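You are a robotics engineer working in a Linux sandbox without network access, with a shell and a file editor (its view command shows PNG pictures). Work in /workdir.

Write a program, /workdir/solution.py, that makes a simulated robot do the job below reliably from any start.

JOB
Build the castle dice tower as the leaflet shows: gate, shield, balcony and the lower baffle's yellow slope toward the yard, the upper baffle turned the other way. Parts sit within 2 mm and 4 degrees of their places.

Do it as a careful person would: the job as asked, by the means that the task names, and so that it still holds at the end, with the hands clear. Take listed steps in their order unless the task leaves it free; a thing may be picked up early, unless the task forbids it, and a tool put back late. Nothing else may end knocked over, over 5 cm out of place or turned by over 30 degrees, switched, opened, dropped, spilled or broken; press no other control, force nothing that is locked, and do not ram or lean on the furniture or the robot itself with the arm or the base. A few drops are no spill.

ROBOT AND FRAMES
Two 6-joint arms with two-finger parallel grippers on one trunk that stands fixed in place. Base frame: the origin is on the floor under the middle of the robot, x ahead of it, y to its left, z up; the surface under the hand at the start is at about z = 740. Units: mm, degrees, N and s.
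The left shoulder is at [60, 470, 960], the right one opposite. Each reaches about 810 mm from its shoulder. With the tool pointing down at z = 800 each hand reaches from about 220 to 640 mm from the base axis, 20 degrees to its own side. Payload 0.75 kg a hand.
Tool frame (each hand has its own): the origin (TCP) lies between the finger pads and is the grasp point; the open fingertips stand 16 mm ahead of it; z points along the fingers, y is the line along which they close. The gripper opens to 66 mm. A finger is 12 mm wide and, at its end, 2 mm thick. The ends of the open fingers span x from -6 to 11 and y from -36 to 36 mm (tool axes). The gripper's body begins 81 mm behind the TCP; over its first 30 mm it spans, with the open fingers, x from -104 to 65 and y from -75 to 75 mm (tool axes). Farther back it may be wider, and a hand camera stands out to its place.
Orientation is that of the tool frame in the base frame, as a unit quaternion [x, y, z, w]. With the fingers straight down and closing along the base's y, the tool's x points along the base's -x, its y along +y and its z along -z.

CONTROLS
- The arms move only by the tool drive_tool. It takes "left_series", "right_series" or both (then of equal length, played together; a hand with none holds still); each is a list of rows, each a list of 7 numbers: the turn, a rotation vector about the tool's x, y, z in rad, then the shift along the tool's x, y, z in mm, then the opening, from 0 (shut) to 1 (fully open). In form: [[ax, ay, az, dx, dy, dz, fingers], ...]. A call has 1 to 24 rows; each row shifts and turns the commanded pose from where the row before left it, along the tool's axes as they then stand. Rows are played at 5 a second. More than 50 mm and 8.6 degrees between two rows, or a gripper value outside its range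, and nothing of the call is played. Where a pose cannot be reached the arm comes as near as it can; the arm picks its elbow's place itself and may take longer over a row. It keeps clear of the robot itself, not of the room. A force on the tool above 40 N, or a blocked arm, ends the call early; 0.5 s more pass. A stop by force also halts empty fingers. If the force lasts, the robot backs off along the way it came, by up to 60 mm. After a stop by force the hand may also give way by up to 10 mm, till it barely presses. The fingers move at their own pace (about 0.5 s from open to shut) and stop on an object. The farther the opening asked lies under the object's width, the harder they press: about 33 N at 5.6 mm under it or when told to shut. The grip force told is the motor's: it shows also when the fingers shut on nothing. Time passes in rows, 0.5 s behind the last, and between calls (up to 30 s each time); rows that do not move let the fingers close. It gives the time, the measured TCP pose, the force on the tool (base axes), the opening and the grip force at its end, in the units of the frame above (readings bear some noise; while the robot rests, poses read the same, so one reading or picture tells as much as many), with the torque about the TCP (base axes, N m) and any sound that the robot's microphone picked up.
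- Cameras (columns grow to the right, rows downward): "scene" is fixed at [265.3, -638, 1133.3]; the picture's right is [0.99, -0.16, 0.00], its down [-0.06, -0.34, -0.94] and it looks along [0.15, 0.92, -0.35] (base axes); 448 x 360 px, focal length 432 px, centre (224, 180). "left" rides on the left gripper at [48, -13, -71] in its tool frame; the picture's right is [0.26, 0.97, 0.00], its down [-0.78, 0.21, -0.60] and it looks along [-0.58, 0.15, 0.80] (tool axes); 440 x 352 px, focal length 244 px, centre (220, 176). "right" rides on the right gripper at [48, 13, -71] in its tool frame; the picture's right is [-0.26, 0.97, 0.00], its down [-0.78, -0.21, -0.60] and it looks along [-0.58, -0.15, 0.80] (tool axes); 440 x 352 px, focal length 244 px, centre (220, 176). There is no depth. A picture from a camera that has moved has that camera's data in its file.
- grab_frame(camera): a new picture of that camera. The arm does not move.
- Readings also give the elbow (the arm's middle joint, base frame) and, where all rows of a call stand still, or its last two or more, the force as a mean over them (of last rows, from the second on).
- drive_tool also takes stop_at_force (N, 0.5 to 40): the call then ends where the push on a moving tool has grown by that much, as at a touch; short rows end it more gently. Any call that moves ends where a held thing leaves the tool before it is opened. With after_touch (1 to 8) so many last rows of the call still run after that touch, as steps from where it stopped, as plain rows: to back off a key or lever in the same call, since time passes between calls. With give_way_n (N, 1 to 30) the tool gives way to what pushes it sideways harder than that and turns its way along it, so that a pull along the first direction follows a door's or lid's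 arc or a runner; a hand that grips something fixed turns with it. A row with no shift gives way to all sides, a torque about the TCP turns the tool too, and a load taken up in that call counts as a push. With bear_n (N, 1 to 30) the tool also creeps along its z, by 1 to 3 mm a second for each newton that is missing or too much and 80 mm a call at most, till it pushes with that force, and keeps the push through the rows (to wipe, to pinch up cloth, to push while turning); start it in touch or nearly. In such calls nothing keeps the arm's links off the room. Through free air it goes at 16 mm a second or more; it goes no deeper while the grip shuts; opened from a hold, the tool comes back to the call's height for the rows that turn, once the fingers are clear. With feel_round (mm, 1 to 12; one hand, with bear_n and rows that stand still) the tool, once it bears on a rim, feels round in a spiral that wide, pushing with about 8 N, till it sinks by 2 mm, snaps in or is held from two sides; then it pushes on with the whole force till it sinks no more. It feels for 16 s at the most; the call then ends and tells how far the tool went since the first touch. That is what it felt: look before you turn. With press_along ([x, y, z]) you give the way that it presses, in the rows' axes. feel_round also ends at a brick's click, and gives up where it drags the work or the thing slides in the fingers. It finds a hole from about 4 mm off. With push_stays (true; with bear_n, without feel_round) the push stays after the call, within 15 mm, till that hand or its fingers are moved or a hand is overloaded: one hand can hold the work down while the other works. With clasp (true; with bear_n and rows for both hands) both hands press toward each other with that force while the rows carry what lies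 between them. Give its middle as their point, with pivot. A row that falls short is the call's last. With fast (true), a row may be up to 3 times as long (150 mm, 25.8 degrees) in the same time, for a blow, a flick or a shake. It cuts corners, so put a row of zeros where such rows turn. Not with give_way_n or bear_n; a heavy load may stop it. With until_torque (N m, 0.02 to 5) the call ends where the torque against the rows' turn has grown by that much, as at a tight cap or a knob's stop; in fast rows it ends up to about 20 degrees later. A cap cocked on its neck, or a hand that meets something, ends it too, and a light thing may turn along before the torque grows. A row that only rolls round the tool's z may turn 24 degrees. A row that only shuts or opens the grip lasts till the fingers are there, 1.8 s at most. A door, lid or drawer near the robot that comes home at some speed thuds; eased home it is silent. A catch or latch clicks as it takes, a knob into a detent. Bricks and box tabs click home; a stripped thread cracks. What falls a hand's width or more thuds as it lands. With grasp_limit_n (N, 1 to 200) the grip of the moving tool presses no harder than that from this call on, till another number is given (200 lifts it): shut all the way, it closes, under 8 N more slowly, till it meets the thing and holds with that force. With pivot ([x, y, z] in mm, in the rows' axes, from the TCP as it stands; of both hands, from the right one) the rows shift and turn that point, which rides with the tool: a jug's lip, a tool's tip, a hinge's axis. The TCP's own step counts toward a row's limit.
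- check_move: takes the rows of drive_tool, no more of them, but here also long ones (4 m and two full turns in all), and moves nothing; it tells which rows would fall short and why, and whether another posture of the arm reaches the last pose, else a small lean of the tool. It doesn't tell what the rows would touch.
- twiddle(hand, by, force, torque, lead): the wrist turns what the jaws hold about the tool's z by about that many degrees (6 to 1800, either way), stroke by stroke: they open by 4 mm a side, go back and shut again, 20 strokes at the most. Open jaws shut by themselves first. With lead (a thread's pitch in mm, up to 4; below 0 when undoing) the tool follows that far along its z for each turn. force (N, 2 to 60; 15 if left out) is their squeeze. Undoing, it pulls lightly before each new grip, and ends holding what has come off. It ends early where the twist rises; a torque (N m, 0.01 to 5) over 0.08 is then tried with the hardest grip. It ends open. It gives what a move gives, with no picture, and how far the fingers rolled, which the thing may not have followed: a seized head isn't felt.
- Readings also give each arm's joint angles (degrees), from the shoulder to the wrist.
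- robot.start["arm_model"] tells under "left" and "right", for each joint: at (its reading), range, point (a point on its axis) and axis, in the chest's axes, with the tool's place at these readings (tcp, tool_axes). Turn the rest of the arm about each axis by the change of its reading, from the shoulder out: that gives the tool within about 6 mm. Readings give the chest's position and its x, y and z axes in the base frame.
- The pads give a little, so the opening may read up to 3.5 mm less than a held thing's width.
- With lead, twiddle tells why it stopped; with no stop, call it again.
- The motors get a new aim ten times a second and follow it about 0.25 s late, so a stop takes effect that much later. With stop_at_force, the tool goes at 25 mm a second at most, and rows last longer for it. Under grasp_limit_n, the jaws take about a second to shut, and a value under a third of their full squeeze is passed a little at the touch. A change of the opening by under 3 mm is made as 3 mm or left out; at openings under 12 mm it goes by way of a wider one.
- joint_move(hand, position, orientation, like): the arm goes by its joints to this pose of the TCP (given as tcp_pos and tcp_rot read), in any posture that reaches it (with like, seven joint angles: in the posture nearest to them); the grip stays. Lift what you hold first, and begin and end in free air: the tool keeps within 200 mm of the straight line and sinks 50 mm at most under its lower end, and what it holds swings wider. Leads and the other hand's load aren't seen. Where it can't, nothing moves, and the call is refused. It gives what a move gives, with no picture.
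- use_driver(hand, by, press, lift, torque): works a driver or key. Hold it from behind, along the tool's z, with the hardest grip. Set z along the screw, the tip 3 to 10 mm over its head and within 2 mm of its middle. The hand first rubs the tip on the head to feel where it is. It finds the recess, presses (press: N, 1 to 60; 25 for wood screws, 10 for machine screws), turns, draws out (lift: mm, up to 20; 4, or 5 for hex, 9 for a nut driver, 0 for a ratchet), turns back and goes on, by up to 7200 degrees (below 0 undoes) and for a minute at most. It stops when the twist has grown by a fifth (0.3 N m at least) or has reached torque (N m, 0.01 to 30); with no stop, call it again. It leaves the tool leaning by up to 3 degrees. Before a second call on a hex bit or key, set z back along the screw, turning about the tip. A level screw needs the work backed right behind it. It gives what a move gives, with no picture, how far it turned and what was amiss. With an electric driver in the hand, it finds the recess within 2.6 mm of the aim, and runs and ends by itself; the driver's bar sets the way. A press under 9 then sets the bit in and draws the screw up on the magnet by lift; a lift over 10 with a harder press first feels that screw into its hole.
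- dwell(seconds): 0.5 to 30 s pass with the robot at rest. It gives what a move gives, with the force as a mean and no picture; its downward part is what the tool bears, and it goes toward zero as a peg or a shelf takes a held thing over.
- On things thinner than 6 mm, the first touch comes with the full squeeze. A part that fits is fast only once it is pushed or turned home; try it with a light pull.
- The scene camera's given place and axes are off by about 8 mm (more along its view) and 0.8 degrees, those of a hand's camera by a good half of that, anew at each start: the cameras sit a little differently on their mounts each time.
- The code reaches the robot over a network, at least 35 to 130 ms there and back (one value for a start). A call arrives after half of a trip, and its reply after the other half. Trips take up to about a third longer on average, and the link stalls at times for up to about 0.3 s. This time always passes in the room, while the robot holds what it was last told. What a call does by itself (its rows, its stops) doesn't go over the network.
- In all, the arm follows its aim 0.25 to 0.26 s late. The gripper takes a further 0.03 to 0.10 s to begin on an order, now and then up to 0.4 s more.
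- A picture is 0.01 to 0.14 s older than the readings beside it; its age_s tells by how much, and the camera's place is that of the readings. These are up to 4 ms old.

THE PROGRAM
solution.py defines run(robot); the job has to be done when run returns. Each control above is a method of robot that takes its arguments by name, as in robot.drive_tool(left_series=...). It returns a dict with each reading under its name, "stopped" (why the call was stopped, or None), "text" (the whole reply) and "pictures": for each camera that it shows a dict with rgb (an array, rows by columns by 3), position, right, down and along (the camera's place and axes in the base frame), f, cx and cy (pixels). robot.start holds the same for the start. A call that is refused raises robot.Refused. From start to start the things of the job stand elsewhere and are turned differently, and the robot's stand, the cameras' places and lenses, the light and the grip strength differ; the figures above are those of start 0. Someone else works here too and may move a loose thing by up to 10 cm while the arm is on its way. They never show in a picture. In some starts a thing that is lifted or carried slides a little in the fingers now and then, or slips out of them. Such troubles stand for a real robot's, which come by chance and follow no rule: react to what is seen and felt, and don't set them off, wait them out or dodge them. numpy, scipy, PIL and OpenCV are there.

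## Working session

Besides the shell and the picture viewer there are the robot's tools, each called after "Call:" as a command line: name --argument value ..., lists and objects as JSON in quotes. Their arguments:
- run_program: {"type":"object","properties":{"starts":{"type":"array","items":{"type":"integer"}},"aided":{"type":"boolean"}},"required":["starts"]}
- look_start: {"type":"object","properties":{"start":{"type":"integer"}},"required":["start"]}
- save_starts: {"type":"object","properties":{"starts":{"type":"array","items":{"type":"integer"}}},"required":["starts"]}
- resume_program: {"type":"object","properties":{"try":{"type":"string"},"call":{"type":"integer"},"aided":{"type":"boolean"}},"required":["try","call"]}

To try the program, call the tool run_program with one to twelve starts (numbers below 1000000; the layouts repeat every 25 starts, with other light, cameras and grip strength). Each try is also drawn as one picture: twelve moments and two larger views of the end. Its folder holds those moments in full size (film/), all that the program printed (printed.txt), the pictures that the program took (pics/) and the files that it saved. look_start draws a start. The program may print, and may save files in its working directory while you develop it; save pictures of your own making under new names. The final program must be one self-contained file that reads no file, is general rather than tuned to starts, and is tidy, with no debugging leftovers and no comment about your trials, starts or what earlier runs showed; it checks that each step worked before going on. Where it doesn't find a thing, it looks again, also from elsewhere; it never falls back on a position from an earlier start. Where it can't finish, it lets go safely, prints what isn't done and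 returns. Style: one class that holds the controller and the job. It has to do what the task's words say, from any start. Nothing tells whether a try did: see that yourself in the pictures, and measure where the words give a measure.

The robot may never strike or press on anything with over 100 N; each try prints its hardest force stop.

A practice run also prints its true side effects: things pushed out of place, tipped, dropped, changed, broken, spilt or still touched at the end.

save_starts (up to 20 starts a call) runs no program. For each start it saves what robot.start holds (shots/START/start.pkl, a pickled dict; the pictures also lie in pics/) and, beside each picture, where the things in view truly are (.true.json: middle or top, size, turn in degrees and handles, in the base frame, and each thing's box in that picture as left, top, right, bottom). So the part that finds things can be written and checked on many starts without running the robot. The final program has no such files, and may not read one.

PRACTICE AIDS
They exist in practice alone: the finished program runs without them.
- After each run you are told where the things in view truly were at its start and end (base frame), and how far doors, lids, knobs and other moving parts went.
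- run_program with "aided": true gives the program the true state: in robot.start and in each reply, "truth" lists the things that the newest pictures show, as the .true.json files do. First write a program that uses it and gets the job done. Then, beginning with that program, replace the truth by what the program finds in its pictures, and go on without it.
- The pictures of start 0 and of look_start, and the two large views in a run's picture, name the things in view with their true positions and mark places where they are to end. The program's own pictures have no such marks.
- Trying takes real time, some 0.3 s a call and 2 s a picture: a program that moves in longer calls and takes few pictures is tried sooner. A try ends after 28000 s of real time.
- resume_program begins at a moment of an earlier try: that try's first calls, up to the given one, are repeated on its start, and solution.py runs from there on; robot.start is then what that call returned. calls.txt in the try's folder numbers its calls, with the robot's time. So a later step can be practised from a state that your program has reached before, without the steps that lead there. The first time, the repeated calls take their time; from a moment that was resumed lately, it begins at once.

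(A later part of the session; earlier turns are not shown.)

```bash
cd /workdir && cat src/e_est.py
```

```text
# ---------------------------------------------------------------- the controller and the job

ARM_DOUBT = np.r_[1, 0.8, 0.8, 2, 2, 2.5, 0, 0.3, 0.4, 0, 0.3, 0, 6, 2, 2, 0.15, 0.15, 0.1, 1, 1, 1, 0.4, 0.4, 0.4]
ON_TABLE = np.array([1, 1, 0.003, 0.002, 0.002, 0.3])
CELL, MAP_LOW, MAP_HIGH = 5, (100, -800), (1200, 800)
SLOTS = 20
# The leaflet's steps after the courtyard, each with its place in the courtyard's frame.
RIM_Y = 32.2
STEPS = [("ramp", shift(0, RIM_Y, 16)), ("gate", shift(0, RIM_Y, 16)), ("baffle", shift(0, RIM_Y, 56)),
         ("shield", shift(0, RIM_Y, 72)), ("baffle", shift(0, RIM_Y, 100) @ turn("z", 180)), ("balcony", shift(0, RIM_Y, 116)),
         ("crown", shift(0, RIM_Y, 144)), ("turret", shift(21, RIM_Y + 27, 166.5))]
# How high over its seat a part first meets what guides it, and how well it has to be aimed there.
ENTRY = dict.fromkeys(ACROSS, 4.3) | dict(ramp=5, turret=7)
SLACK = dict.fromkeys(ACROSS, (0.7, 0.7, 3, 1.2, 1.2, 0.8)) | dict(ramp=(0.4, 0.4, 3, 1.5, 1.5, 0.5), turret=(0.5, 0.5, 3, 2, 2, 20))
# Friction makes a joint trail its aim by about this much when it rises or falls, and move in jerks of about JERK.
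LAG = np.array([[-0.15, -0.45, -0.45, 0.1, -0.2, -0.35], [0.15, 1.6, 0.2, 0.5, 0.45, 0.1]])
JERK = np.array([0.07, 0.12, 0.1, 0.15, 0.17, 0.2])
SPARE = np.array([4, 3, 15, 4, 8, 9])
BACK_OFF, LIFT = 55, 25


class Trouble(Exception):
    """A step didn't work; the scene has to be looked at again."""


class Castle:
    def __init__(self, robot):
        self.robot = robot
        self.arms = {side: Bag(side=side, slot=slice(24 * k, 24 * k + 24), errors=np.zeros(24), mount=nominal_mount(side),
                               lag=LAG.copy(), opening=66, held=None, table=None, parked=False, engaged=False)
                     for k, side in enumerate(SHOULDERS)}
        self.cov = np.diag(np.r_[ARM_DOUBT, ARM_DOUBT, np.zeros(6 * SLOTS)] ** 2)
        self.bodies, self.pictures, self.hints = [], [], []
        self.backdrop = self.headroom = self.site = None
        self.read(robot.start)

    # ------------------------------------------------------------ estimating

    def camera(self, pic, errors=None):
        return true_tool(pic.arm.side, pic.q, pic.arm.errors if errors is None else errors) @ pic.arm.mount

    def add_body(self, kind, T, doubt):
        first = min(set(range(48, len(self.cov), 6)) - {body.slot.start for body in self.bodies})
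        body = Bag(kind=kind, members=[(MODELS[kind], np.eye(4))], slot=slice(first, first + 6), step=-1, lead=np.inf)
        self.bodies.append(body)
        self.reset(body, T, doubt)
        return body

    def forget(self, body):
        self.bodies = [other for other in self.bodies if other is not body]

    def reset(self, body, T, doubt):
        """Gives a body a new pose; pictures taken so far say nothing more about it."""
        body.T, body.since = T, self.clock
        self.cov[body.slot], self.cov[:, body.slot] = 0, 0
        self.loosen(body, doubt)

    def loosen(self, body, doubt):
        """Admits that a body may have moved by so much along and about the base's axes."""
        axes = np.kron(np.eye(2), body.T[:3, :3])
        self.cov[body.slot, body.slot] += axes.T @ np.diag(np.square(doubt)) @ axes

    def scenery(self, pic, but=None):
        """The other bodies as the picture's camera should see them."""
        view = inverse(self.camera(pic))
        pic.up = view[:3, 2]
        return [(m, view @ body.T @ place) for body in self.bodies if body is not but for m, place in body.members]

    def hidden_from(self, pic, body):
        """Pixels where something else stands before a body."""
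        distance = norm(apply(inverse(self.camera(pic)) @ body.T, body.members[-1][0].centre))
        return pic.hand_mask | covered(pic, [(m, T) for m, T in self.scenery(pic, body) if norm(apply(T, m.centre)) < distance], 3)

    def measure(self, pic, body, top=9, hidden=None):
        """Fits a body, or its topmost members, to a picture. The verdict is "found", "absent" or "unseen"."""
        arm, T = pic.arm, inverse(self.camera(pic)) @ body.T
        members = body.members[-top:]
        centre = apply(members[-1][1], members[-1][0].centre)
        distance = norm(apply(T, centre))
        m = Bag(verdict="unseen", H=np.zeros((6, len(self.cov))))
        if distance > 520 or apply(T, centre)[2] < 0.5 * distance:
            return m
        m.H[:, arm.slot] = untwist(inverse(self.camera(pic, arm.errors + 0.01 * np.eye(24)) @ T) @ body.T).T / 0.01
        m.H[:, body.slot] = np.eye(6)
        shake = untwist(inverse(T) @ twist(np.diag([0.25, 0.25, 0.25, 0.06, 0.06, 0.06])) @ T)
        m.noise = shake.T @ shake + np.diag(np.square([0.15, 0.15, 0.3, 0.3, 0.3, 0.15])) * (distance / 130) ** 2
        m.doubt = m.H @ self.cov @ m.H.T

        hidden = self.hidden_from(pic, body) if hidden is None else hidden
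        reach = min(45, 3 * np.sqrt(np.linalg.eigvalsh(m.doubt[:3, :3])[-1]) * pic.f / distance)
        reach *= reach > 6
        match = paint_match(pic, [(model, T @ place) for model, place in members], hidden, reach)
        if match.visible < np.clip((0.5 if reach else 0.15) * match.area, 100, 2500):
            return m
        if match.score < 0.3 * match.visible:
            m.verdict = "absent"
            return m
        others = pic.hand + self.scenery(pic, body) + [(model, T @ place) for model, place in body.members[:-top]]
        m.fit = fit(pic, members, slid(pic, T, centre, match.shift), others, 2 * (m.doubt + m.noise))
        if m.fit:
            m.match = paint_match(pic, [(model, m.fit.T @ place) for model, place in members], hidden)
            m.offset = untwist(inverse(T) @ m.fit.T)
            m.verdict = "found" if m.fit.quality > 0.25 and m.match.score > 0.5 * m.match.visible else "absent"
        return m

    def absorb(self, m):
        """Kalman update of arms and bodies from one fit."""
        damping = np.linalg.inv(np.eye(6) + m.fit.info @ m.noise)
        info, pull = damping @ m.fit.info, damping @ (m.fit.pull + m.fit.info @ m.offset)
        gain = self.cov @ m.H.T @ np.linalg.inv(np.eye(6) + info @ m.doubt)
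        change = gain @ pull
        self.cov -= gain @ info @ m.H @ self.cov
        self.cov = (self.cov + self.cov.T) / 2
        for arm in self.arms.values():
            arm.errors = arm.errors + change[arm.slot]
        for body in self.bodies:
            body.T = body.T @ twist(change[body.slot])

    def observe(self, pic, body, top=9):
        m = self.measure(pic, body, top)
        if m.verdict == "found":
            self.absorb(m)
        return m.verdict

    def observe_all(self, pic):
        view = inverse(self.camera(pic))
        return [(body, self.observe(pic, body)) for body in sorted(self.bodies, key=lambda body: norm((view @ body.T)[:2, 3]))]

    # ------------------------------------------------------------ finding the parts

    def ground(self, pic, pixels, height=0):
        """Where the pixels' rays come down to this height over the table."""
        camera = self.camera(pic)
        ray = rays(pic, pixels) @ camera[:3, :3].T
        return camera[:3, 3] + ray * (TABLE_Z + height - camera[2, 3]) / np.minimum(ray[..., 2:], -1e-3)

    def blobs(self, pic):
        """Patches on the table that nothing known explains, and the mask of what is explained."""
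        hidden = pic.hand_mask | covered(pic, self.scenery(pic), 9)
        places = self.ground(pic, grid((0, 0), pic.size, 1))
        if self.backdrop is not None:
            hidden |= on_map(self.backdrop, places) > 0
        solid = cv2.morphologyEx(((pic.odds[GREEN] < 0.5) & ~hidden).astype(np.uint8), cv2.MORPH_CLOSE, np.ones((3, 3), np.uint8))
        count, labels, stats, middles = cv2.connectedComponentsWithStats(solid)
        found = []
        for k in range(1, count):
            mask, centre = labels == k, self.ground(pic, middles[k], 15)
            distance = norm(centre - self.camera(pic)[:3, 3])
            area = stats[k, cv2.CC_STAT_AREA] * (distance / pic.f) ** 2
            if np.ptp(places[mask], axis=0).max() > 300 or not (200 < centre[0] < 860 and abs(centre[1]) < 680):
                hidden |= mask
            elif area > 180 and distance < 480:
                found.append(Bag(mask=mask, centre=centre, distance=distance, area=area))
        return sorted(found, key=lambda blob: blob.distance), hidden

    def identify(self, pic, blob, hidden, kinds):
        """Tries each kind of part in each heading on a blob and adds the one that explains it."""
        view, pixels = inverse(self.camera(pic)), blob.mask.sum()
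        paints = pic.odds[:, blob.mask].mean(1)
        guesses = []
        for kind in kinds:
            model = MODELS[kind]
            if paints[np.unique(model.paint)].sum() < 0.55 or not 0.15 < blob.area / (4 * model.half[:2].prod()) < 3.5:
                continue
            for yaw in range(0, 1 if kind == "turret" else 360, 12):
                T = shift(*blob.centre[:2], TABLE_Z) @ turn("z", yaw) @ shift(*-model.centre[:2])
                match = paint_match(pic, [(model, view @ T)], hidden, 0.5 * model.half.max() * pic.f / blob.distance)
                if match.visible > 0.6 * match.area:
                    centre = apply(T, model.centre)
                    moved = self.ground(pic, project(pic, apply(view, centre)) + match.shift, centre[2] - TABLE_Z)
                    guesses.append((match.score - 0.3 * (match.area - match.visible), kind, yaw, pose(moved - centre) @ T))
        tried, best = [], None
        for score, kind, yaw, T in sorted(guesses, key=lambda guess: -guess[0]):
            if score < 0.3 * pixels or len(tried) == 5:
                break
            if any(kind == other and abs(wrap(yaw - angle)) < 30 for other, angle in tried):
                continue
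            tried.append((kind, yaw))
            body = self.add_body(kind, T, ON_TABLE * [3, 3, 1, 1, 1, 16])
            m = self.measure(pic, body, hidden=hidden)
            self.forget(body)
            if m.verdict == "found" and m.match.visible > 0.7 * m.match.area and m.match.score > 0.6 * max(pixels, m.match.visible):
                merit = m.match.score / pixels + m.fit.quality
                if m.fit.quality > 0.33 and (best is None or merit > best[0]):
                    best = merit, kind, T, m
        if best is None:
            return None
        _, kind, T, m = best
        body = self.add_body(kind, T, ON_TABLE * 40)
        m.doubt = m.H @ self.cov @ m.H.T
        self.absorb(m)
        body.since = pic.clock
        return body

    def discover(self, pic, kinds):
        blobs, hidden = self.blobs(pic)
        for blob in blobs:
            if covered(pic, self.scenery(pic), 5)[blob.mask].mean() < 0.3:
                self.identify(pic, blob, hidden, kinds)

    def review(self, body, kinds):
        """Weighs kind and front of a body over its best pictures; gives the lead over the runner-up and the support."""
        shots = []
        for pic in [pic for pic in self.pictures if pic.clock >= body.since]:
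            view, hidden = inverse(self.camera(pic)), self.hidden_from(pic, body)
            shots.append((paint_match(pic, [(MODELS[body.kind], view @ body.T)], hidden).visible, pic, view, hidden))
        shots = [shot for shot in sorted(shots, key=lambda shot: -shot[0])[:6] if shot[0] > 0]
        ranking = []
        for kind in kinds:
            if abs(MODELS[kind].half[0] - MODELS[body.kind].half[0]) < 4:
                for yaw in range(0, 1 if kind == "turret" else 360, 90):
                    T = body.T @ turn("z", yaw)
                    ranking.append((sum(paint_match(pic, [(MODELS[kind], view @ T)], hidden, 1).score
                                        for _, pic, view, hidden in shots), kind, yaw))
        ranking.sort(reverse=True)
        score, body.kind, yaw = ranking[0]
        body.members, body.T = [(MODELS[body.kind], np.eye(4))], body.T @ turn("z", yaw)
        if yaw:
            self.loosen(body, ON_TABLE * 3)
        body.lead = score - (ranking[1][0] if len(ranking) > 1 else 0)
        body.support = score / max(1, sum(shot[0] for shot in shots))

    def map_table(self):
        """Where the table is bare in the pictures, and where the leaflet and other big things stand."""
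        cells = grid(MAP_LOW, MAP_HIGH, CELL)
        points = np.concatenate([cells, np.full(cells.shape[:2] + (1,), TABLE_Z)], -1)
        green, seen = np.zeros(cells.shape[:2]), np.zeros(cells.shape[:2])
        for pic in self.pictures:
            local = apply(inverse(self.camera(pic)), points)
            at = np.where(local[..., 2:] > 20, project(pic, local), -9).astype(np.float32)
            clear = cv2.remap((~pic.hand_mask).astype(np.uint8), at[..., 0], at[..., 1], cv2.INTER_NEAREST)
            green += clear * (cv2.remap(pic.odds[GREEN], at[..., 0], at[..., 1], cv2.INTER_LINEAR) > 0.7)
            seen += clear
        bare = (green > 0.25 * seen).astype(np.uint8)
        bare = cv2.morphologyEx(bare, cv2.MORPH_OPEN, np.ones((3, 3), np.uint8))
        count, labels, stats, _ = cv2.connectedComponentsWithStats(bare)
        table = labels == 1 + stats[1:, cv2.CC_STAT_AREA].argmax()
        for body in self.bodies:
            model = MODELS[body.kind]
            table |= (np.abs(apply(inverse(body.T), points) - model.centre)[..., :2] < model.half[:2] + 12).all(-1)
        backdrop = cv2.morphologyEx((~table).astype(np.uint8), cv2.MORPH_OPEN, np.ones((27, 27), np.uint8))
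        self.backdrop = cv2.dilate(backdrop, np.ones((7, 7), np.uint8)) & ~table
        self.room = CELL * cv2.distanceTransform(1 - self.backdrop, cv2.DIST_L2, 5)
        tall = self.backdrop & (seen > 0) & (cells[..., 0] > 560)
        self.headroom = CELL * cv2.distanceTransform(1 - tall, cv2.DIST_L2, 5)

    def loose(self, kind=None):
        return [body for body in self.bodies if kind in (None, body.kind) and len(body.members) == 1]

    def missing(self):
        have = [model for body in self.bodies for model, _ in body.members]
        have += [MODELS[arm.held.kind] for arm in self.arms.values() if arm.held]
        return [kind for kind, count in STOCK.items() if sum(model is MODELS[kind] for model in have) < count]

    def take_stock(self, new):
        """Finds the parts in the pictures so far; gives the kinds still missing."""
        missing = list(STOCK)
        self.pictures += new
        for pictures in (new, self.pictures):
            for pic in pictures:
                if pictures is new:
                    self.observe_all(pic)
                self.discover(pic, missing)
            for body in self.bodies:
                body.since = 0
                self.review(body, STOCK)
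            for kind, count in STOCK.items():
                for k, body in enumerate(sorted(self.loose(kind), key=lambda body: -body.support)):
                    if k >= count or body.support < 0.5:
                        self.forget(body)
            self.map_table()
            missing = self.missing()
            if not missing:
                break
        return missing
```

```bash
cd /workdir && cat src/f_move.py
```

```text
    # ------------------------------------------------------------ moving

    def note(self, text):
        print(f"{self.clock:6.1f} s  {text}")

    def read(self, reply):
        self.clock = reply["clock"]
        for side, arm in self.arms.items():
            arm.reading = pose(reply[side + "_tcp_pos"], Rotation.from_quat(reply[side + "_tcp_rot"]).as_matrix())
            arm.q, arm.gap = joints_for(side, arm.reading), reply[side + "_finger_gap"]
            arm.angles = reply[side + "_joint angles"]

    def tool(self, arm, q=None):
        return true_tool(arm.side, arm.q if q is None else q, arm.errors)

    def take_aim(self, arm):
        """Makes the arm's commanded pose known: the rows of drive_tool count from it."""
        arm.aim = arm.reading
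        self.read(self.robot.joint_move(hand=arm.side, position=arm.aim[:3, 3].tolist(), like=list(arm.angles),
                                        orientation=Rotation.from_matrix(arm.aim[:3, :3]).as_quat().tolist()))

    def play(self, arm, aims):
        rows = []
        for aim in aims:
            step = untwist(inverse(arm.aim) @ aim)
            count = int(max(norm(step[:3]) / 48, norm(step[3:]) / 8.4)) + 1
            for between in [arm.aim @ twist(step * k / count) for k in range(1, count)] + [aim]:
                d, arm.aim = untwist(inverse(arm.aim) @ between), between
                rows.append([*np.radians(d[3:]).tolist(), *d[:3].tolist(), arm.opening / 66])
        arm.parked = False
        for first in range(0, len(rows), 24):
            reply = self.robot.drive_tool(**{arm.side + "_series": rows[first:first + 24]})
            self.read(reply)
            if reply["stopped"]:
                arm.aim = None
            if arm.held and self.slipped(arm):
                raise Trouble(f"the {arm.held.kind} slipped out of the {arm.side} hand")
            if reply["stopped"]:
                raise Trouble(f"the {arm.side} arm was stopped: {reply['stopped']}")

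    def slipped(self, arm):
        return arm.gap < arm.held.gap - max(2, 0.2 * arm.held.gap)

    def set_fingers(self, arm, opening):
        if opening != arm.opening:
            arm.opening = opening
            self.play(arm, [arm.aim] * 3)

    def follow(self, arm, path):
        """Takes the joints through these readings, one a row, aiming ahead by their friction."""
        path = np.where(np.abs(path - arm.q).max(0) > 0.5 * JERK, path, arm.q)
        lag, way, aims = arm.q - joints_for(arm.side, arm.aim), np.zeros(6), []
        for before, q in zip([arm.q, *path], path):
            way = np.where(np.abs(q - before) > 0.002, np.sign(q - before), way)
            aims.append(q - np.select([way > 0, way < 0], arm.lag, lag))
        self.play(arm, links(arm.side, aims)[2])
        arm.lag += 0.5 * np.array([way > 0, way < 0]) * np.clip(arm.q - path[-1], -0.6, 0.6)
        arm.lag = np.clip(arm.lag, LAG - 1.2, LAG + 1.2)

    def glide(self, arm, T, step=9):
        """Moves the tool along a short straight line."""
        start = self.tool(arm)
        d = untwist(inverse(start) @ T)
        shares = np.linspace(0, 1, int(max(norm(d[:3]) / step, norm(d[3:]) / 4)) + 2)[1:, None]
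        path = readings_for(arm.side, start @ twist(d * shares), arm.errors)
        if not within_limits(path).all():
            raise Trouble(f"the {arm.side} arm can't follow a straight line here")
        self.follow(arm, path)

    def settle(self, arm, T, point, slack, tries):
        """Nudges single joints until the frame `point` of the tool is within the slack of its place at T."""
        for attempt in range(tries + 1):
            now = self.tool(arm) @ point
            motion = untwist(inverse(now) @ self.tool(arm, arm.q + 0.01 * np.eye(6)) @ point).T / 0.01
            error = untwist(inverse(now) @ T @ point)
            # Misses are counted across the shoulder's arc, along which the tool goes down.
            across = np.eye(6)
            across[:, 2] = -motion[:, 1] / motion[2, 1]
            across[2, 2] = 1
            motion, error = across @ motion / slack[:, None], across @ error / slack
            if norm(error) < 1 + 0.06 * attempt or attempt == tries:
                return norm(error)
            options = []
            for used in map(np.array, itertools.product((False, True), repeat=6)):
                d = used * np.linalg.solve((motion * used).T @ (motion * used) + np.eye(6), (motion * used).T @ error)
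                if used.any() and (np.abs(d) > 0.5 * JERK)[used].all():
                    options.append((norm(error - motion @ d) ** 2 + 0.5 * ((motion * JERK * used) ** 2).sum(), d))
            if not options:
                return norm(error)
            self.follow(arm, arm.q + min(options, key=lambda option: option[0])[1][None])

    # ------------------------------------------------------------ keeping clear

    def obstacles(self, *but):
        return [(m, body.T @ place) for body in self.bodies if not any(body is other for other in but) for m, place in body.members]

    def clearance(self, arm, q, gap, obstacles, held=None):
        """Least room round arm, hand and held part at each of the postures q."""
        balls = hand_points(gap)
        if held:
            balls = np.vstack([balls, np.c_[apply(held.T, SKINS[held.kind]), np.full(len(SKINS[held.kind]), 3)]])
        elbow, wrist, _ = links(arm.side, q)
        forearm = np.linspace(wrist[:, :3, 3], elbow[:, :3, 3], 9, axis=1)
        points = np.concatenate([apply(self.tool(arm, q), balls[:, :3]), forearm], 1)
        radii = np.r_[balls[:, 3], np.full(9, 52)] + np.zeros(points.shape[:2])
        height = points[..., 2] - TABLE_Z
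        room = np.minimum(height, norm(np.maximum(points[..., ::2] - STAND_EDGE, 0))) - radii
        if self.headroom is not None:
            leaning = points - np.clip(height - radii, 0, 270)[..., None] * [0.3, 0, 0]
            room = np.minimum(room, np.maximum(on_map(self.headroom, leaning), height - 275) - radii - 4)
        for model, T in obstacles:
            near = norm(points - apply(T, model.centre)) < norm(model.half) + radii + 20
            room[near] = np.minimum(room[near], distance_to(model, apply(inverse(T), points[near])) - radii[near])
        return room.min(1)

    def can_take(self, arm, poses, gap, obstacles, held=None):
        q = readings_for(arm.side, poses, arm.errors)
        return bool(within_limits(q, SPARE / 2).all()) and self.clearance(arm, q, gap, obstacles, held).min() > 0

    def steps_between(self, arm, a, b):
        tools = links(arm.side, np.linspace(a, b, 5))[2]
        steps = untwist(inverse(tools[:-1]) @ tools[1:])
        return max(norm(steps[:, :3]).sum() / 32, norm(steps[:, 3:]).sum() / 6.5)

    def route(self, arm, goal):
        """Postures to pass on a short clear way to the posture goal."""
        obstacles = self.obstacles()
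        ends = np.array([arm.q, goal])
        tools = links(arm.side, ends)[2]
        inward = np.stack([-np.cos(np.radians(ends[:, 0])), -np.sin(np.radians(ends[:, 0])), [0, 0]], -1)
        nodes = [joints_for(arm.side, pose(inward * pull + [0, 0, rise]) @ tools)
                 for rise in (25, 50, 100, 160, 230) for pull in (0, 70, 170)]
        nodes += [joints_for(arm.side, self.over_table(arm, reach, ends[:, 0], z)) * [1, 1, 1, 1, 1, 0] + ends * [0, 0, 0, 0, 0, 1]
                  for reach, z in ((330, 900), (330, 1040), (480, 1030))]
        nodes = np.vstack(nodes)
        nodes = nodes[within_limits(nodes, SPARE / 2)]
        nodes = np.vstack([ends, nodes[self.clearance(arm, nodes, arm.gap, obstacles, arm.held) > 8]])
        room = np.minimum(self.clearance(arm, nodes, arm.gap, obstacles, arm.held) - 2, 10)
        places = links(arm.side, nodes)[2][:, :3, 3]
        lengths = norm(places[:, None] - places) + 1.5 * np.abs(nodes[:, None] - nodes).max(-1) + 50
        queue, done = [(0, 0, [0])], set()
        while queue:
            _, length, path = heapq.heappop(queue)
            here = path[-1]
            if here in done:
                continue
            if here:
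                a, b = nodes[path[-2]], nodes[here]
                count = int(3 * self.steps_between(arm, a, b)) + 2
                need = np.minimum(np.minimum(room[path[-2]] + 1.5 * np.arange(count), room[here] + 1.5 * np.arange(count)[::-1]), 10)
                if (self.clearance(arm, np.linspace(a, b, count), arm.gap, obstacles, arm.held) < need).any():
                    continue
            if here == 1:
                return nodes[path[1:]]
            done.add(here)
            for k in set(range(len(nodes))) - done:
                heapq.heappush(queue, (length + lengths[here, k] + lengths[k, 1] * (k != 1), length + lengths[here, k], path + [k]))
        raise Trouble(f"no clear way for the {arm.side} arm")

    def over_table(self, arm, reach, swing, z):
        """Tool pose pointing down, so far from the shoulder and in this direction."""
        return shift(*SHOULDERS[arm.side][:2], z) @ turn("z", swing) @ shift(x=reach) @ DOWN

    def travel(self, arm, T):
        for other in self.arms.values():
            if other is not arm:
                self.park(other)
        self.go(arm, T)

    def go(self, arm, T):
        goal = readings_for(arm.side, T, arm.errors)
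        if not within_limits(goal):
            raise Trouble(f"out of the {arm.side} arm's reach")
        for q in self.route(arm, goal):
            self.follow(arm, np.linspace(arm.q, q, int(self.steps_between(arm, arm.q, q)) + 2)[1:])

    def park(self, arm):
        if not arm.parked:
            self.go(arm, self.over_table(arm, 300, -4 * np.sign(SHOULDERS[arm.side][1]), 960))
            arm.parked = True

    # ------------------------------------------------------------ looking

    def snap(self, arm):
        shot = self.robot.grab_frame(camera=arm.side)["pictures"][arm.side]
        return Bag(arm=arm, q=arm.q, gap=arm.gap, shot=shot, clock=self.clock)

    def develop(self, pic):
        vars(pic).update(vars(make_picture(pic.shot, pic.arm.table)))
        pic.up = inverse(self.camera(pic))[:3, 2]
        pic.hand = finger_scene(pic.arm.mount, pic.gap)
        if pic.arm.held:
            self.follow_held(pic)
            pic.hand.append((MODELS[pic.arm.held.kind], inverse(pic.arm.mount) @ pic.arm.held.T))
        pic.hand_mask = covered(pic, pic.hand)
        pic.arm.picture = pic
        return pic

    def look(self, arm):
        return self.develop(self.snap(arm))

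    def follow_held(self, pic):
        """Finds how the held part sits in the fingers; it may have slid along them."""
        arm, held = pic.arm, pic.arm.held
        members, T = [(MODELS[held.kind], np.eye(4))], inverse(arm.mount) @ held.T
        others, best = pic.hand + self.scenery(pic), None
        for doubt in ((0.7, 0.5, 0.7, 0.6, 1, 0.6), (3, 0.8, 3, 1, 4, 1), (7, 1, 7, 2, 10, 2)):
            spread = untwist(inverse(held.T) @ twist(np.diag(doubt)) @ held.T)
            found = fit(pic, members, T, others, spread.T @ spread)
            if found and (best is None or found.quality > best.quality + 0.03):
                best = found
        held.quality = best.quality if best else 0
        if held.quality > 0.25:
            held.T = arm.mount @ best.T

    def viewpoints(self, wanted, count):
        """Tool poses from which the cameras best see the wanted cells of the table (which they discount)."""
        cells = grid(MAP_LOW, MAP_HIGH, CELL)[::4, ::4]
        points = np.concatenate([cells, np.full(cells.shape[:2] + (1,), TABLE_Z + 15)], -1)
        options, obstacles = [], self.obstacles()
        for arm in self.arms.values():
            shot = self.robot.start["pictures"][arm.side]
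            lens = make_picture(shot, 0)
            blind = np.pad(covered(lens, finger_scene(arm.mount, 66)), 1, constant_values=True)
            free = cv2.distanceTransform((~blind).astype(np.uint8), cv2.DIST_L2, 3)
            for reach, swing, z in itertools.product((250, 310, 370, 430, 490), range(0, 73, 8), (940, 1000)):
                T = self.over_table(arm, reach, -swing * np.sign(SHOULDERS[arm.side][1]), z)
                if T[0, 3] > 205 and self.can_take(arm, np.array([T, shift(z=-20) @ T]), 66, obstacles):
                    local = apply(inverse(T @ arm.mount), points)
                    at = np.where(local[..., 2:] > 20, project(lens, local), -9).astype(np.float32)
                    border = cv2.remap(free, at[..., 0], at[..., 1], cv2.INTER_NEAREST) * norm(local) / lens.f
                    options.append((arm, T, np.clip((border - 25) / 25, 0, 1) * np.clip((480 - norm(local)) / 200, 0, 1)))
        chosen = []
        for _ in range(count):
            arm, T, sees = options.pop(int(np.argmax([(sees * wanted).sum() for _, _, sees in options])))
            wanted *= 1 - 0.85 * sees
            chosen.append((arm, T))
        return sorted(chosen, key=lambda view: (view[0].side, -abs(view[1][1, 3])))

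    def survey(self):
        """Looks over the table until all parts are found; the first pictures also calibrate the cameras."""
        x, y = np.moveaxis(grid(MAP_LOW, MAP_HIGH, CELL)[::4, ::4], -1, 0)
        wanted = ((x > 220) & (x < 780) & (np.abs(y) < 580)) * np.where(np.abs(y) < 420, 1, 0.5)
        for count in (14, 6, 6, 6):
            raw = []
            for arm, T in self.viewpoints(wanted, count):
                self.travel(arm, T)
                raw.append(self.snap(arm))
            for arm in self.arms.values():
                if arm.table is None:
                    shots = [pic.shot for pic in raw if pic.arm is arm] + [self.robot.start["pictures"][arm.side]]
                    arm.table = table_colour(shots)
                    brightest = dict(shots[0], rgb=np.max([shot["rgb"] for shot in shots], 0))
                    arm.mount = find_mount(make_picture(brightest, arm.table), arm.side, arm.gap)
            missing = self.take_stock([self.develop(pic) for pic in raw])
            if not missing:
                return
            self.note(f"still looking for: {', '.join(missing)}")
```

```bash
cd /workdir && cat src/g_job.py
```

```text
    def sight(self, arm, body, top=9):
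        """Looks at a body that is about to be worked on; it is given up as moved if it isn't there."""
        pic = self.look(arm)
        verdict = self.observe(pic, body, top)
        if verdict != "found":
            self.hints.append(body.T[:3, 3])
            if len(body.members) == 1:
                self.forget(body)
            raise Trouble(f"the {body.kind} isn't where it was")
        for other in self.bodies:
            if other is not body:
                self.observe(pic, other)

    def look_again(self):
        """Searches for missing parts, first round the places where they were last."""
        cells = grid(MAP_LOW, MAP_HIGH, CELL)[::4, ::4]
        near = sum(np.exp(-(norm(cells - hint[:2]) / 110) ** 2) for hint in self.hints)
        wanted = (near + 0.02) * (self.backdrop[::4, ::4] == 0)
        for count in (2, 2, 4, 8):
            for arm, T in self.viewpoints(wanted, count):
                self.travel(arm, T)
                pic, known = self.look(arm), len(self.bodies)
                self.pictures.append(pic)
                self.observe_all(pic)
                self.discover(pic, self.missing())
                for body in self.bodies[known:]:
                    self.review(body, [body.kind])
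                if not self.missing():
                    self.hints = []
                    return
        raise Trouble(f"can't find the {' and the '.join(self.missing())}")

    # ------------------------------------------------------------ planning

    @property
    def tower(self):
        return next(body for body in self.bodies if body.kind == "yard")

    def in_reach(self, arm, tools):
        """Whether the arm reaches these tool poses, and also backed off and lifted from them."""
        poses = np.array([tools, tools @ shift(z=-BACK_OFF), shift(z=LIFT) @ tools])
        return within_limits(readings_for(arm.side, poses, arm.errors), SPARE).all(0)

    def has_room(self, arm, kind, T, tool, grip, obstacles):
        """Whether the open hand gets to this tool pose at a part at T, and the part can be lifted."""
        empty, laden = tool @ shift(z=np.array([0, -12, -25, -BACK_OFF])), shift(z=np.array([6, LIFT])) @ tool
        return (self.can_take(arm, empty, grip.opening, obstacles + [(MODELS[kind], T)])
                and self.can_take(arm, laden, grip.width, obstacles, Bag(kind=kind, T=grip.held)))

    def ways_to_take(self, kind, T, grips, obstacles):
        """Arms and grips for a part at the pose T, the easiest first."""
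        tools, options = T @ np.array([grip.approach for grip in grips]), []
        for arm in self.arms.values():
            q = readings_for(arm.side, tools, arm.errors)
            strain = np.abs(q[:, 5]) / 400 + np.abs(q[:, 3]) / 60 + 15 / q[:, 2]
            options += [(grips[k].cost + strain[k], arm, k) for k in np.flatnonzero(self.in_reach(arm, tools))]
        for _, arm, k in sorted(options, key=lambda option: option[0]):
            if self.has_room(arm, kind, T, tools[k], grips[k], obstacles):
                yield arm, grips[k]

    def queue(self):
        """The loose parts in the order of the steps still to do."""
        parts = []
        for step in range(len(self.tower.members) - 1, len(STEPS)):
            free = [body for body in self.loose(STEPS[step][0]) if not any(body is other for other in parts)]
            parts.append(min(free, key=lambda body: norm(body.T[:3, 3] - self.site[:3, 3])))
            parts[-1].step = step
        return parts

    def place_for(self, arm, grip, step):
        """The step's place in the courtyard's frame (the turret's heading is free), if the arm reaches it."""
        kind, place = STEPS[step]
        places = place @ turn("z", np.arange(0, 360 if kind == "turret" else 1, 15))
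        tools = self.site @ places @ inverse(grip.held)
        q = readings_for(arm.side, tools, arm.errors)
        for k in np.argsort(0.03 * np.abs(q[:, 5]) - q[:, 2]):
            if self.in_reach(arm, tools[k]) and self.can_take(arm, tools[k:k + 1], grip.opening, []):
                return places[k]
        return None

    def planned_tower(self, steps):
        return [(MODELS["yard"], self.site)] + [(MODELS[kind], self.site @ place) for kind, place in STEPS[:steps]]

    def direct_way(self, body, T):
        """Arm, grip and place to bring a part from the pose T to the tower when its turn comes."""
        gone = [other for other in self.bodies if other.step <= body.step]
        for arm, grip in self.ways_to_take(body.kind, T, FITTING_GRIPS[body.kind], self.planned_tower(body.step) + self.obstacles(*gone)):
            place = self.place_for(arm, grip, body.step)
            if place is not None:
                return arm, grip, place
        return None

    def suits(self, sites):
        """Whether both arms can build a whole tower on courtyards at these poses."""
        good = (sites @ [0, RIM_Y, 0, 1])[..., 0] > 275
        for arm, (kind, place) in itertools.product(self.arms.values(), (STEPS[0], STEPS[-2])):
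            good &= np.any([self.in_reach(arm, sites @ place @ inverse(grip.held)) for grip in FITTING_GRIPS[kind][:2]], 0)
        return good

    def distances(self, sites, body):
        """Room between a part and courtyards at these poses."""
        local = apply(inverse(sites) @ body.T, SKINS[body.kind])
        return norm(np.maximum(np.abs(local[..., :2]) - MODELS["yard"].half[:2], 0)).min(-1)

    def plan_move(self, body, targets, costs, obstacles, accept=lambda T: True, ways=None):
        """Arm, grip and target for moving a part to one of the target poses."""
        options = []
        ways = ways or self.ways_to_take(body.kind, body.T, MOVING_GRIPS[body.kind], self.obstacles(body))
        for rank, (arm, grip) in enumerate(itertools.islice(ways, 10)):
            tools = targets @ inverse(grip.held)
            q = readings_for(arm.side, tools, arm.errors)
            total = np.where(self.in_reach(arm, tools), costs + 0.4 * grip.cost + 0.03 * rank + np.abs(q[:, 3]) / 80, np.inf)
            options += [(total[k], arm, grip, targets[k]) for k in np.argsort(total)[:40] if total[k] < np.inf]
        for _, arm, grip, T in sorted(options, key=lambda option: option[0]):
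            if self.has_room(arm, body.kind, T, T @ inverse(grip.held), grip, obstacles(T)) and accept(T):
                return arm, grip, T
        return None

    def plan_site(self):
        """A move of the courtyard to where both arms reach the tower, with few parts in the way."""
        x, y, yaw = np.mgrid[290:351:10, -20:21:10, 0:360:10].reshape(3, -1)
        sites = shift(x, y, TABLE_Z) @ turn("z", yaw) @ shift(y=-RIM_Y)
        costs = np.hypot(x - 60, np.abs(y) + 470) / 25
        margins = on_map(self.room, apply(sites, SKINS["yard"])).min(1)
        costs += np.maximum(25 - margins, 0) / 10
        parts = [body for body in self.bodies if body is not self.tower]
        for body in parts:
            costs += np.maximum(self.distances(sites, body) < 15, 0.7 * (np.hypot(x - body.T[0, 3], y - body.T[1, 3]) < 135))
        for arm in self.arms.values():
            costs += sum(1.0 - self.in_reach(arm, sites @ STEPS[-2][1] @ inverse(grip.held)) for grip in FITTING_GRIPS["crown"][:2])
        good = self.suits(sites) & (margins > 0)
        return self.plan_move(self.tower, sites[good], costs[good],
                              lambda T: self.obstacles(self.tower, *[b for b in parts if self.distances(T, b) < 15]))

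    def free_spots(self, kind, obstacles):
        """Poses on the table well away from its edges and from the obstacles, with a cost for each."""
        spots = grid((270, -560), (570, 561), 20).reshape(-1, 2)
        points = np.c_[spots, np.full(len(spots), TABLE_Z + 8)]
        room = np.min([norm(np.maximum(np.abs(apply(inverse(T), points) - m.centre)[:, :2] - m.half[:2], 0)) for m, T in obstacles], 0)
        room -= norm(MODELS[kind].half[:2])
        reach = np.min([norm(spots - shoulder[:2]) for shoulder in SHOULDERS.values()], 0)
        edge = on_map(self.room, spots)
        costs = (3 * np.exp(-room / 20) + 3 * np.exp((55 - edge) / 20) + ((reach - 400) / 110) ** 2
                 + 3 * np.exp((140 - norm(spots - apply(self.site, [0, RIM_Y, 0])[:2])) / 30))
        best = [k for k in np.argsort(costs) if room[k] > 12 and edge[k] > 50][:160]
        poses = shift(*spots[best].T[..., None], TABLE_Z) @ turn("z", np.arange(0, 360, 15))
        return poses.reshape(-1, 4, 4), np.repeat(costs[best], 24)

    def plan_aside(self, body):
        """A move of a part to a spot from which it can go straight to the tower."""
        obstacles = self.obstacles(body) + self.planned_tower(0)
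        spots, costs = self.free_spots(body.kind, obstacles)
        costs = costs + norm(spots[:, :2, 3] - body.T[:2, 3]) / 400
        return self.plan_move(body, spots, costs, lambda T: obstacles, lambda T: self.direct_way(body, T))

    def blockers(self, body):
        """The parts that hinder taking a body, for the grip that has fewest."""
        others = [other for other in self.loose() if other is not body and other is not self.tower]
        ways = self.ways_to_take(body.kind, body.T, MOVING_GRIPS[body.kind], self.obstacles(body, *others))
        groups = [[other for other in others if not self.has_room(arm, body.kind, body.T, body.T @ grip.approach, grip,
                                                                  [(MODELS[other.kind], other.T)])]
                  for arm, grip in itertools.islice(ways, 12)]
        return min(filter(None, groups), key=len, default=[])

    def next_action(self):
        """What to do next: make room, move the courtyard or put the next part on."""
        tower = self.tower
        self.site, site_move = tower.T, None
        if len(tower.members) == 1 and not self.suits(tower.T):
            site_move = self.plan_site()
            self.site = site_move[2] if site_move else shift(310, -RIM_Y, TABLE_Z)
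        parts = self.queue()
        if self.site is tower.T:
            awkward = [body for body in parts if not self.direct_way(body, body.T)]
        elif site_move:
            awkward = [body for body in parts if self.distances(self.site, body) < 15]
            if not awkward:
                return lambda: self.move(tower, *site_move)
        else:
            awkward = self.blockers(tower)
        for _ in range(3):
            for body in sorted(awkward, key=lambda body: body.T[0, 3]):
                move = self.plan_aside(body)
                if move:
                    return lambda: self.move(body, *move)
            way = self.site is tower.T and self.direct_way(parts[0], parts[0].T)
            if way:
                return lambda: self.build_on(parts[0], *way)
            awkward = [other for body in awkward for other in self.blockers(body)]
        raise Trouble(f"found no way to get at the {parts[0].kind if self.site is tower.T else 'yard'}")

    # ------------------------------------------------------------ handling the parts

    def take(self, arm, body, grip):
        self.set_fingers(arm, grip.opening)
        planned = body.T
        self.travel(arm, planned @ grip.approach @ shift(z=-BACK_OFF))
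        self.loosen(body, ON_TABLE * [3, 3, 1, 1, 1, 15])
        self.sight(arm, body)
        if body.lead < 150:
            kind = body.kind
            self.pictures.append(arm.picture)
            self.review(body, STOCK)
            if body.kind != kind or abs(wrap(heading(body.T) - heading(planned))) > 45:
                raise Trouble(f"took another view of the {kind}")
        slack, arm.engaged = np.array([1.5, 1.2, 2.5, 1.5, 1.5, 1.5]), True
        self.glide(arm, body.T @ grip.approach @ shift(z=-40))
        self.settle(arm, body.T @ grip.approach @ shift(z=-40), np.eye(4), 1.3 * slack, 3)
        self.glide(arm, body.T @ grip.approach)
        self.settle(arm, body.T @ grip.approach, np.eye(4), slack, 3)
        self.sight(arm, body)
        off = untwist(inverse(self.tool(arm)) @ body.T @ grip.approach) * [1, 0, 1, 0, 1, 0]
        self.set_fingers(arm, 0)
        if abs(arm.gap + 1 - grip.width) > 3:
            self.set_fingers(arm, grip.opening)
            self.loosen(body, ON_TABLE * 8)
            raise Trouble(f"no proper grip on the {body.kind}")
        self.forget(body)
        arm.held = Bag(kind=body.kind, T=twist(off) @ grip.held, gap=arm.gap, grip=grip)
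        self.withdraw(arm)
        self.look(arm)

    def withdraw(self, arm):
        """Takes the hand out from among the parts: a held part straight up, empty fingers back along their length."""
        self.glide(arm, shift(z=LIFT) @ self.tool(arm) if arm.held else self.tool(arm) @ shift(z=-BACK_OFF))
        arm.engaged = False

    def let_go(self, arm, T, doubt):
        """Leaves the held part, expected at the pose T, and backs off."""
        held, arm.held = arm.held, None
        body = self.add_body(held.kind, T, doubt)
        self.set_fingers(arm, held.grip.opening)
        self.withdraw(arm)
        return body

    def put_down(self, arm, T):
        self.travel(arm, shift(z=LIFT) @ T @ inverse(arm.held.T))
        self.observe_all(self.look(arm))
        arm.engaged = True
        self.glide(arm, shift(z=6) @ T @ inverse(arm.held.T))
        self.settle(arm, shift(z=6) @ T @ inverse(arm.held.T), arm.held.T, np.array([2, 2, 2.5, 1, 1, 1.5]), 2)
        self.glide(arm, shift(z=-1.5) @ T @ inverse(arm.held.T), 3)
        T = self.tool(arm) @ arm.held.T
        self.sight(arm, self.let_go(arm, shift(*T[:2, 3], TABLE_Z) @ turn("z", heading(T)), ON_TABLE * 4))

    def move(self, body, arm, grip, T):
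        self.note(f"moving the {body.kind} with the {arm.side} hand")
        self.take(arm, body, grip)
        self.put_down(arm, T)

    def lookout(self, arm, tool):
        """A tool pose near the given one from which the tower's top shows best past the held part."""
        pic, best = Bag(**vars(arm.picture)), (np.inf, shift(z=LIFT) @ tool)
        obstacles, tower = self.obstacles(), self.tower
        for x, y, z in itertools.product((-40, -20, 0, 30), (-45, 0, 45), (22, 45)):
            T = shift(z=z) @ tool @ shift(x, y)
            if self.can_take(arm, T[None], arm.gap, obstacles, arm.held):
                view = inverse(T @ arm.mount) @ tower.T
                pic.up, count = view[:3, 2], len(tower.members)
                e = outline(pic, [(m, view @ place) for m, place in tower.members] + pic.hand, range(max(0, count - 2), count))
                motion = edge_motion(pic, e, inverse(T @ arm.mount) @ tool @ arm.held.T)
                doubt = np.linalg.inv((motion.T * e.weight / 8) @ motion + np.diag([0.1, 0.1, 0.5, 4, 4, 0.3]))
                best = min(best, (np.trace(doubt[:3, :3]) + (x * x + y * y + z * z) / 300 ** 2, T), key=lambda option: option[0])
        return best[1]

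    def seat(self, arm, place):
        """Lowers the held part into its place; gives whether it went in."""
        held, tower = arm.held, self.tower

        def readings(rise):
            return readings_for(arm.side, tower.T @ shift(z=rise) @ place @ inverse(held.T), arm.errors)

        def hover():
            return self.tool(arm, readings(ENTRY[held.kind]) - [0, 0.75, 0, 0, 0, 0])

        def miss():
            return untwist(inverse(tower.T @ place) @ self.tool(arm) @ held.T)

        self.travel(arm, self.lookout(arm, self.tool(arm, readings(0))))
        self.sight(arm, tower, 2)
        arm.engaged = True
        for attempt in range(5):
            self.glide(arm, self.tool(arm, readings(ENTRY[held.kind] + 12)))
            self.glide(arm, hover())
            self.sight(arm, tower, 2)
            left = self.settle(arm, hover(), held.T, np.array(SLACK[held.kind]), 12)
            self.trace("hover", left, miss())
            depth = miss()[2] + 1.5
            self.follow(arm, arm.q + np.linspace(0, 1, 7)[1:, None] * [0, np.degrees(depth / norm(self.tool(arm)[:2, 3] - SHOULDERS[arm.side][:2])), 0, 0, 0, 0])
            self.trace("down", miss())
            self.sight(arm, tower, 2)
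            self.trace("seen", miss())
            if miss()[2] < 2.2:
                return True
            self.loosen(tower, ON_TABLE * 1.5)
        return False

    def build_on(self, body, arm, grip, place):
        self.note(f"putting the {body.kind} on with the {arm.side} hand")
        self.take(arm, body, grip)
        if not self.seat(arm, place):
            raise Trouble(f"the {body.kind} doesn't go in")
        tower = self.tower
        body = self.let_go(arm, tower.T @ place, [1.5, 1.5, 2, 2.5, 2.5, 2])
        self.loosen(tower, ON_TABLE * 1.5)
        pic = self.look(arm)
        self.observe(pic, tower)
        verdict = self.observe(pic, body)
        miss = untwist(inverse(tower.T @ place) @ body.T)
        self.trace("placed", verdict, miss)
        if verdict != "found" or norm(miss[:2]) > 2 or abs(miss[2]) > 1.6 or norm(miss[3:5]) > 2.5:
            raise Trouble(f"the {body.kind} doesn't sit right")
        self.forget(body)
        tower.members.append((MODELS[body.kind], place @ twist(np.clip(miss, -0.5, 0.5) * [1, 1, 0, 0, 0, 1])))

    # ------------------------------------------------------------ the job

    def trace(self, *values):
        pass

    def begin(self):
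        for arm in self.arms.values():
            self.take_aim(arm)
        self.survey()

    def done(self):
        return not self.missing() and len(self.tower.members) > len(STEPS)

    def recover(self):
        """Brings both hands into a known state, empty and clear of the parts."""
        for arm in self.arms.values():
            if arm.aim is None:
                self.take_aim(arm)
            if arm.held and self.slipped(arm):
                self.hints.append((self.tool(arm) @ arm.held.T)[:3, 3])
                arm.held = None
            if not arm.held and arm.opening == 0:
                self.set_fingers(arm, 24 if arm.gap < 12 else 66)
            if arm.engaged:
                self.withdraw(arm)
            if arm.held:
                obstacles = self.obstacles()
                spots, costs = self.free_spots(arm.held.kind, obstacles)
                move = self.plan_move(arm.held, spots, costs, lambda T: obstacles, ways=[(arm, arm.held.grip)])
                if not move:
                    raise Trouble(f"no room to put the {arm.held.kind} down")
                self.put_down(arm, move[2])

    def advance(self):
        self.recover()
        if self.missing():
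            self.look_again()
        else:
            self.next_action()()
```

```bash
cd /workdir && cat wrap.py drive_job.py cfg.json mk.sh lk.py h.py; ls runs
```

```text
# development wrapper: logs, checkpoints, resume
import os,sys,pickle,time,json,traceback,copyreg,io
os.environ['OMP_NUM_THREADS']=os.environ['OPENBLAS_NUM_THREADS']='1'
from h import *
ALL={**MODELS,**{('f',k):v for k,v in FINGERS.items()}}
class P(pickle.Pickler):
    def persistent_id(s,o):
        for k,v in ALL.items():
            if o is v: return k
        if isinstance(o,(Rob,io.IOBase)): return 'x'
class U(pickle.Unpickler):
    def persistent_load(s,k): return ALL.get(k)
def thin(pic):
    d={k:v for k,v in vars(pic).items() if k not in('rgb','tint','odds')}; return Bag(**d)
def fatten(pic):
    vars(pic).update(vars(make_picture(pic.shot,pic.arm.table))); return pic
def dump(c,f):
    pics=c.pictures; ap={s:getattr(a,'picture',None) for s,a in c.arms.items()}
    c.pictures=[thin(p) for p in pics]
    for s,a in c.arms.items(): a.picture=thin(ap[s]) if ap[s] else None
    with open(f,'wb') as o: P(o).dump(vars(c))
    c.pictures=pics
    for s,a in c.arms.items(): a.picture=ap[s]
def undump(f,cls=None):
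    c=object.__new__(cls or Castle); vars(c).update(U(open(f,'rb')).load())
    for p in c.pictures+[a.picture for a in c.arms.values() if a.picture]: fatten(p)
    return c
class Rob:
    def __init__(s,r,n=0): s.r=r; s.n=n; s.start=r.start; s.Refused=r.Refused; s.truth=None; s.last=r.start
    def __getattr__(s,k):
        f=getattr(s.r,k)
        def g(**a):
            s.n+=1; o=f(**a)
            if k=='grab_frame': s.truth=o.get('truth')
            else: s.last=o
            return o
        return g
def F(v): return ' '.join(str(np.round(x,2)) if not isinstance(x,str) else x for x in v)
class Dev(Castle):
    def trace(s,*v): print(f'  [{s.robot.n} {s.clock:.0f}s]',F(v),file=s.log,flush=True)
    def note(s,t): print(f'[{s.robot.n} {s.clock:.0f}s {time.time()-s.t0:.0f}r]',t,file=s.log,flush=True)
    def look(s,arm):
        pic=s.snap(arm); s.k+=1
        # state before the picture is used, for replay
        keep=s.pictures; s.pictures=[]; maps=s.backdrop,s.room,s.headroom; s.backdrop=s.room=s.headroom=None
        s.raw=pic; s.truth=s.robot.truth; dump(s,f'look{s.k:03d}.pkl'); s.pictures=keep; s.backdrop,s.room,s.headroom=maps; s.raw=None
        before=arm.held.T if arm.held else None
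        s.develop(pic); s.trace(f'look{s.k}',*(['held',arm.held.quality,untwist(arm.held.T@inverse(before))] if arm.held else []))
        return pic
    def observe(s,pic,body,top=9):
        m=s.measure(pic,body,top)
        if m.verdict=='found': s.absorb(m)
        if s.k and (getattr(s,'focus',None)==body.slot or m.verdict=='absent' or m.verdict=='found' and (getattr(s,'focus',None) is None or np.abs(m.offset[:3]).max()>3)):
            s.trace('    ',body.kind,m.verdict,*([m.fit.quality,m.match.score/max(1,m.match.visible),int(m.fit.length),m.offset] if getattr(m,'fit',None) else []))
        return m.verdict
    def sight(s,arm,body,top=9):
        s.focus=body.slot
        try: return super().sight(arm,body,top)
        finally: s.focus=None
    def settle(s,arm,T,point,slack,tries):
        n=s.robot.n; e0=untwist(inverse(T@point)@s.tool(arm)@point); r=super().settle(arm,T,point,slack,tries)
        s.trace('  settle',s.robot.n-n,e0,'>',untwist(inverse(T@point)@s.tool(arm)@point),r); return r
    def advance(s):
        dump(s,f'ck{s.robot.n:04d}.pkl'); super().advance()
def run(robot):
    cfg=json.load(open('/workdir/cfg.json')); rob=Rob(robot); t0=time.time()
    if robot.start['clock']>0.5:
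        c=undump(cfg['resume'],Dev); rob.n=int(cfg['resume'][-8:-4]); c.robot=rob; c.read(robot.start); c.resumed=True
    else: c=Dev(rob); c.k=0; c.resumed=False; c.room=None
    c.log=open('log.txt','w'); c.t0=t0
    try: exec(open('/workdir/drive.py').read(),{**globals(),'c':c,'cfg':cfg})
    except Exception: traceback.print_exc(file=c.log); print(traceback.format_exc()[-300:])
    dump(c,f'ck{rob.n:04d}.pkl'); c.note('end'); print('calls',rob.n,'real %.0f'%(time.time()-t0),'members',[len(b.members) for b in c.bodies if b.kind=='yard'])
if not c.resumed: c.begin()
c.note('found '+' '.join(f"{b.kind}({b.T[0,3]:.0f},{b.T[1,3]:.0f},{heading(b.T):.0f};{b.lead:.0f})" for b in c.bodies))
tr=0
for i in range(cfg['actions']):
    if c.done(): break
    try: c.advance()
    except Trouble as t:
        c.note('TROUBLE '+str(t)); tr+=1
        if tr>=cfg.get('troubles',3): break
{"actions":9,"troubles":2,"resume":"/workdir/runs/010_start0/ck0032.pkl"}
#!/bin/bash
cd /workdir; cat src/[a-z]_*.py > castle.py
# lk.py run out scale cols [-r] k... : overlays of logged looks (state replayed: held part refitted)
from wrap import *
def getlook(run,k):
    c=undump(f'/workdir/runs/{run}/look{int(k):03d}.pkl'); pic=c.raw; c.develop(pic); return c,pic
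if __name__=='__main__':
    run,out,sc,cols=sys.argv[1:5]; ims=[]; sc=float(sc)
    for k in sys.argv[5:]:
        raw=k.endswith('r'); c,pic=getlook(run,k.rstrip('r'))
        scene=c.scenery(pic)+pic.hand[2:]; n=len(scene); scene+=pic.hand[:2]
        if raw: im=cv2.rotate(cv2.resize((255*(pic.rgb[:,:,::-1]/255.)**0.75).astype(np.uint8),None,fx=sc,fy=sc,interpolation=cv2.INTER_CUBIC),cv2.ROTATE_180)
        else: im=draw(pic,scene,range(n),sc,None)
        im=np.ascontiguousarray(im); cv2.putText(im,k,(5,18),0,0.6,(0,255,255),2); ims.append(im)
    cols=int(cols)
    while len(ims)%cols: ims.append(ims[0]*0)
    cv2.imwrite(out,np.vstack([np.hstack(ims[i:i+cols]) for i in range(0,len(ims),cols)]))
import os
os.environ['OMP_NUM_THREADS']=os.environ['OPENBLAS_NUM_THREADS']='1'
import pickle,json,glob,time,sys
import castle as C
from castle import *
cv2.setNumThreads(1)
np.set_printoptions(suppress=True,precision=2,linewidth=200)
NAME={'castle courtyard':'yard','beige ramp':'ramp','gate storey':'gate','baffle floor':'baffle','shield storey':'shield','balcony storey':'balcony','battlements':'crown','red roofed turret':'turret'}
def tposes(things):
    out=[]
    for t in things:
        if t['name'] in NAME:
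            n=NAME[t['name']]
            out.append((n,shift(*t['centre'][:2],t['foot_top_z'][0])@turn('z',t['yaw'])@shift(y=4.5*(n=='balcony'))))
    return out
def truth(s):
    th={}
    for f in glob.glob(f'/workdir/shots/{s%25}/pics/*.true.json'):
        for t in json.load(open(f))['things']: th[(t['name'],tuple(t['centre']))]=t
    return tposes(th.values())
def draw(pic,scene,wanted,scale=3,pad=14,gamma=0.75):
    e=outline(pic,scene,wanted)
    im=(255*(np.asarray(pic.rgb)[:,:,::-1]/255.)**gamma).astype(np.uint8)
    im=cv2.resize(im,None,fx=scale,fy=scale,interpolation=cv2.INTER_CUBIC)
    for u in (e.pixel+0.5)*scale-0.5: cv2.circle(im,(int(round(u[0]*4)),int(round(u[1]*4))),4,(255,0,255),-1,cv2.LINE_AA,2)
    if pad is not None and len(e.pixel):
        lo=np.maximum((e.pixel.min(0)-pad)*scale,0).astype(int); hi=((e.pixel.max(0)+pad)*scale).astype(int)
        im=im[lo[1]:hi[1],lo[0]:hi[0]]
    return cv2.rotate(im,cv2.ROTATE_180)
from vis import tile
def load(s,run='008'):
    L=pickle.load(open(f'/workdir/runs/{run}_start{s}/log.pkl','rb')); c=Castle(Bag(start=None)); pics=[]
    for side,arm in c.arms.items():
        ls=[l for l in L if l['cam']==side]
        arm.table=table_colour([l['pic'] for l in ls])
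        top=dict(ls[0]['pic'],rgb=np.max([l['pic']['rgb'] for l in ls],0))
        arm.mount=find_mount(make_picture(top,arm.table),side,66)
        for l in ls:
            pic=make_picture(l['pic'],arm.table); pic.arm=arm; pic.rgb=l['pic']['rgb']; r=l['read']
            pic.q=joints_for(side,pose(r[side+'_tcp_pos'],Rotation.from_quat(r[side+'_tcp_rot']).as_matrix()))
            pic.hand=[(FINGERS[k],inverse(arm.mount)@shift(y=k*33)) for k in(1,-1)]; pic.hand_mask=covered(pic,pic.hand)
            pics.append(pic)
    return c,pics
002_start1
003_start0
004_start0
005_start0
006_start0
007_start0
008_start0
008_start1
008_start10
008_start11
008_start2
008_start3
008_start4
008_start5
008_start6
008_start7
008_start8
008_start9
009_start0
010_start0
011_start0
012_start0
013_start11
013_start5
```

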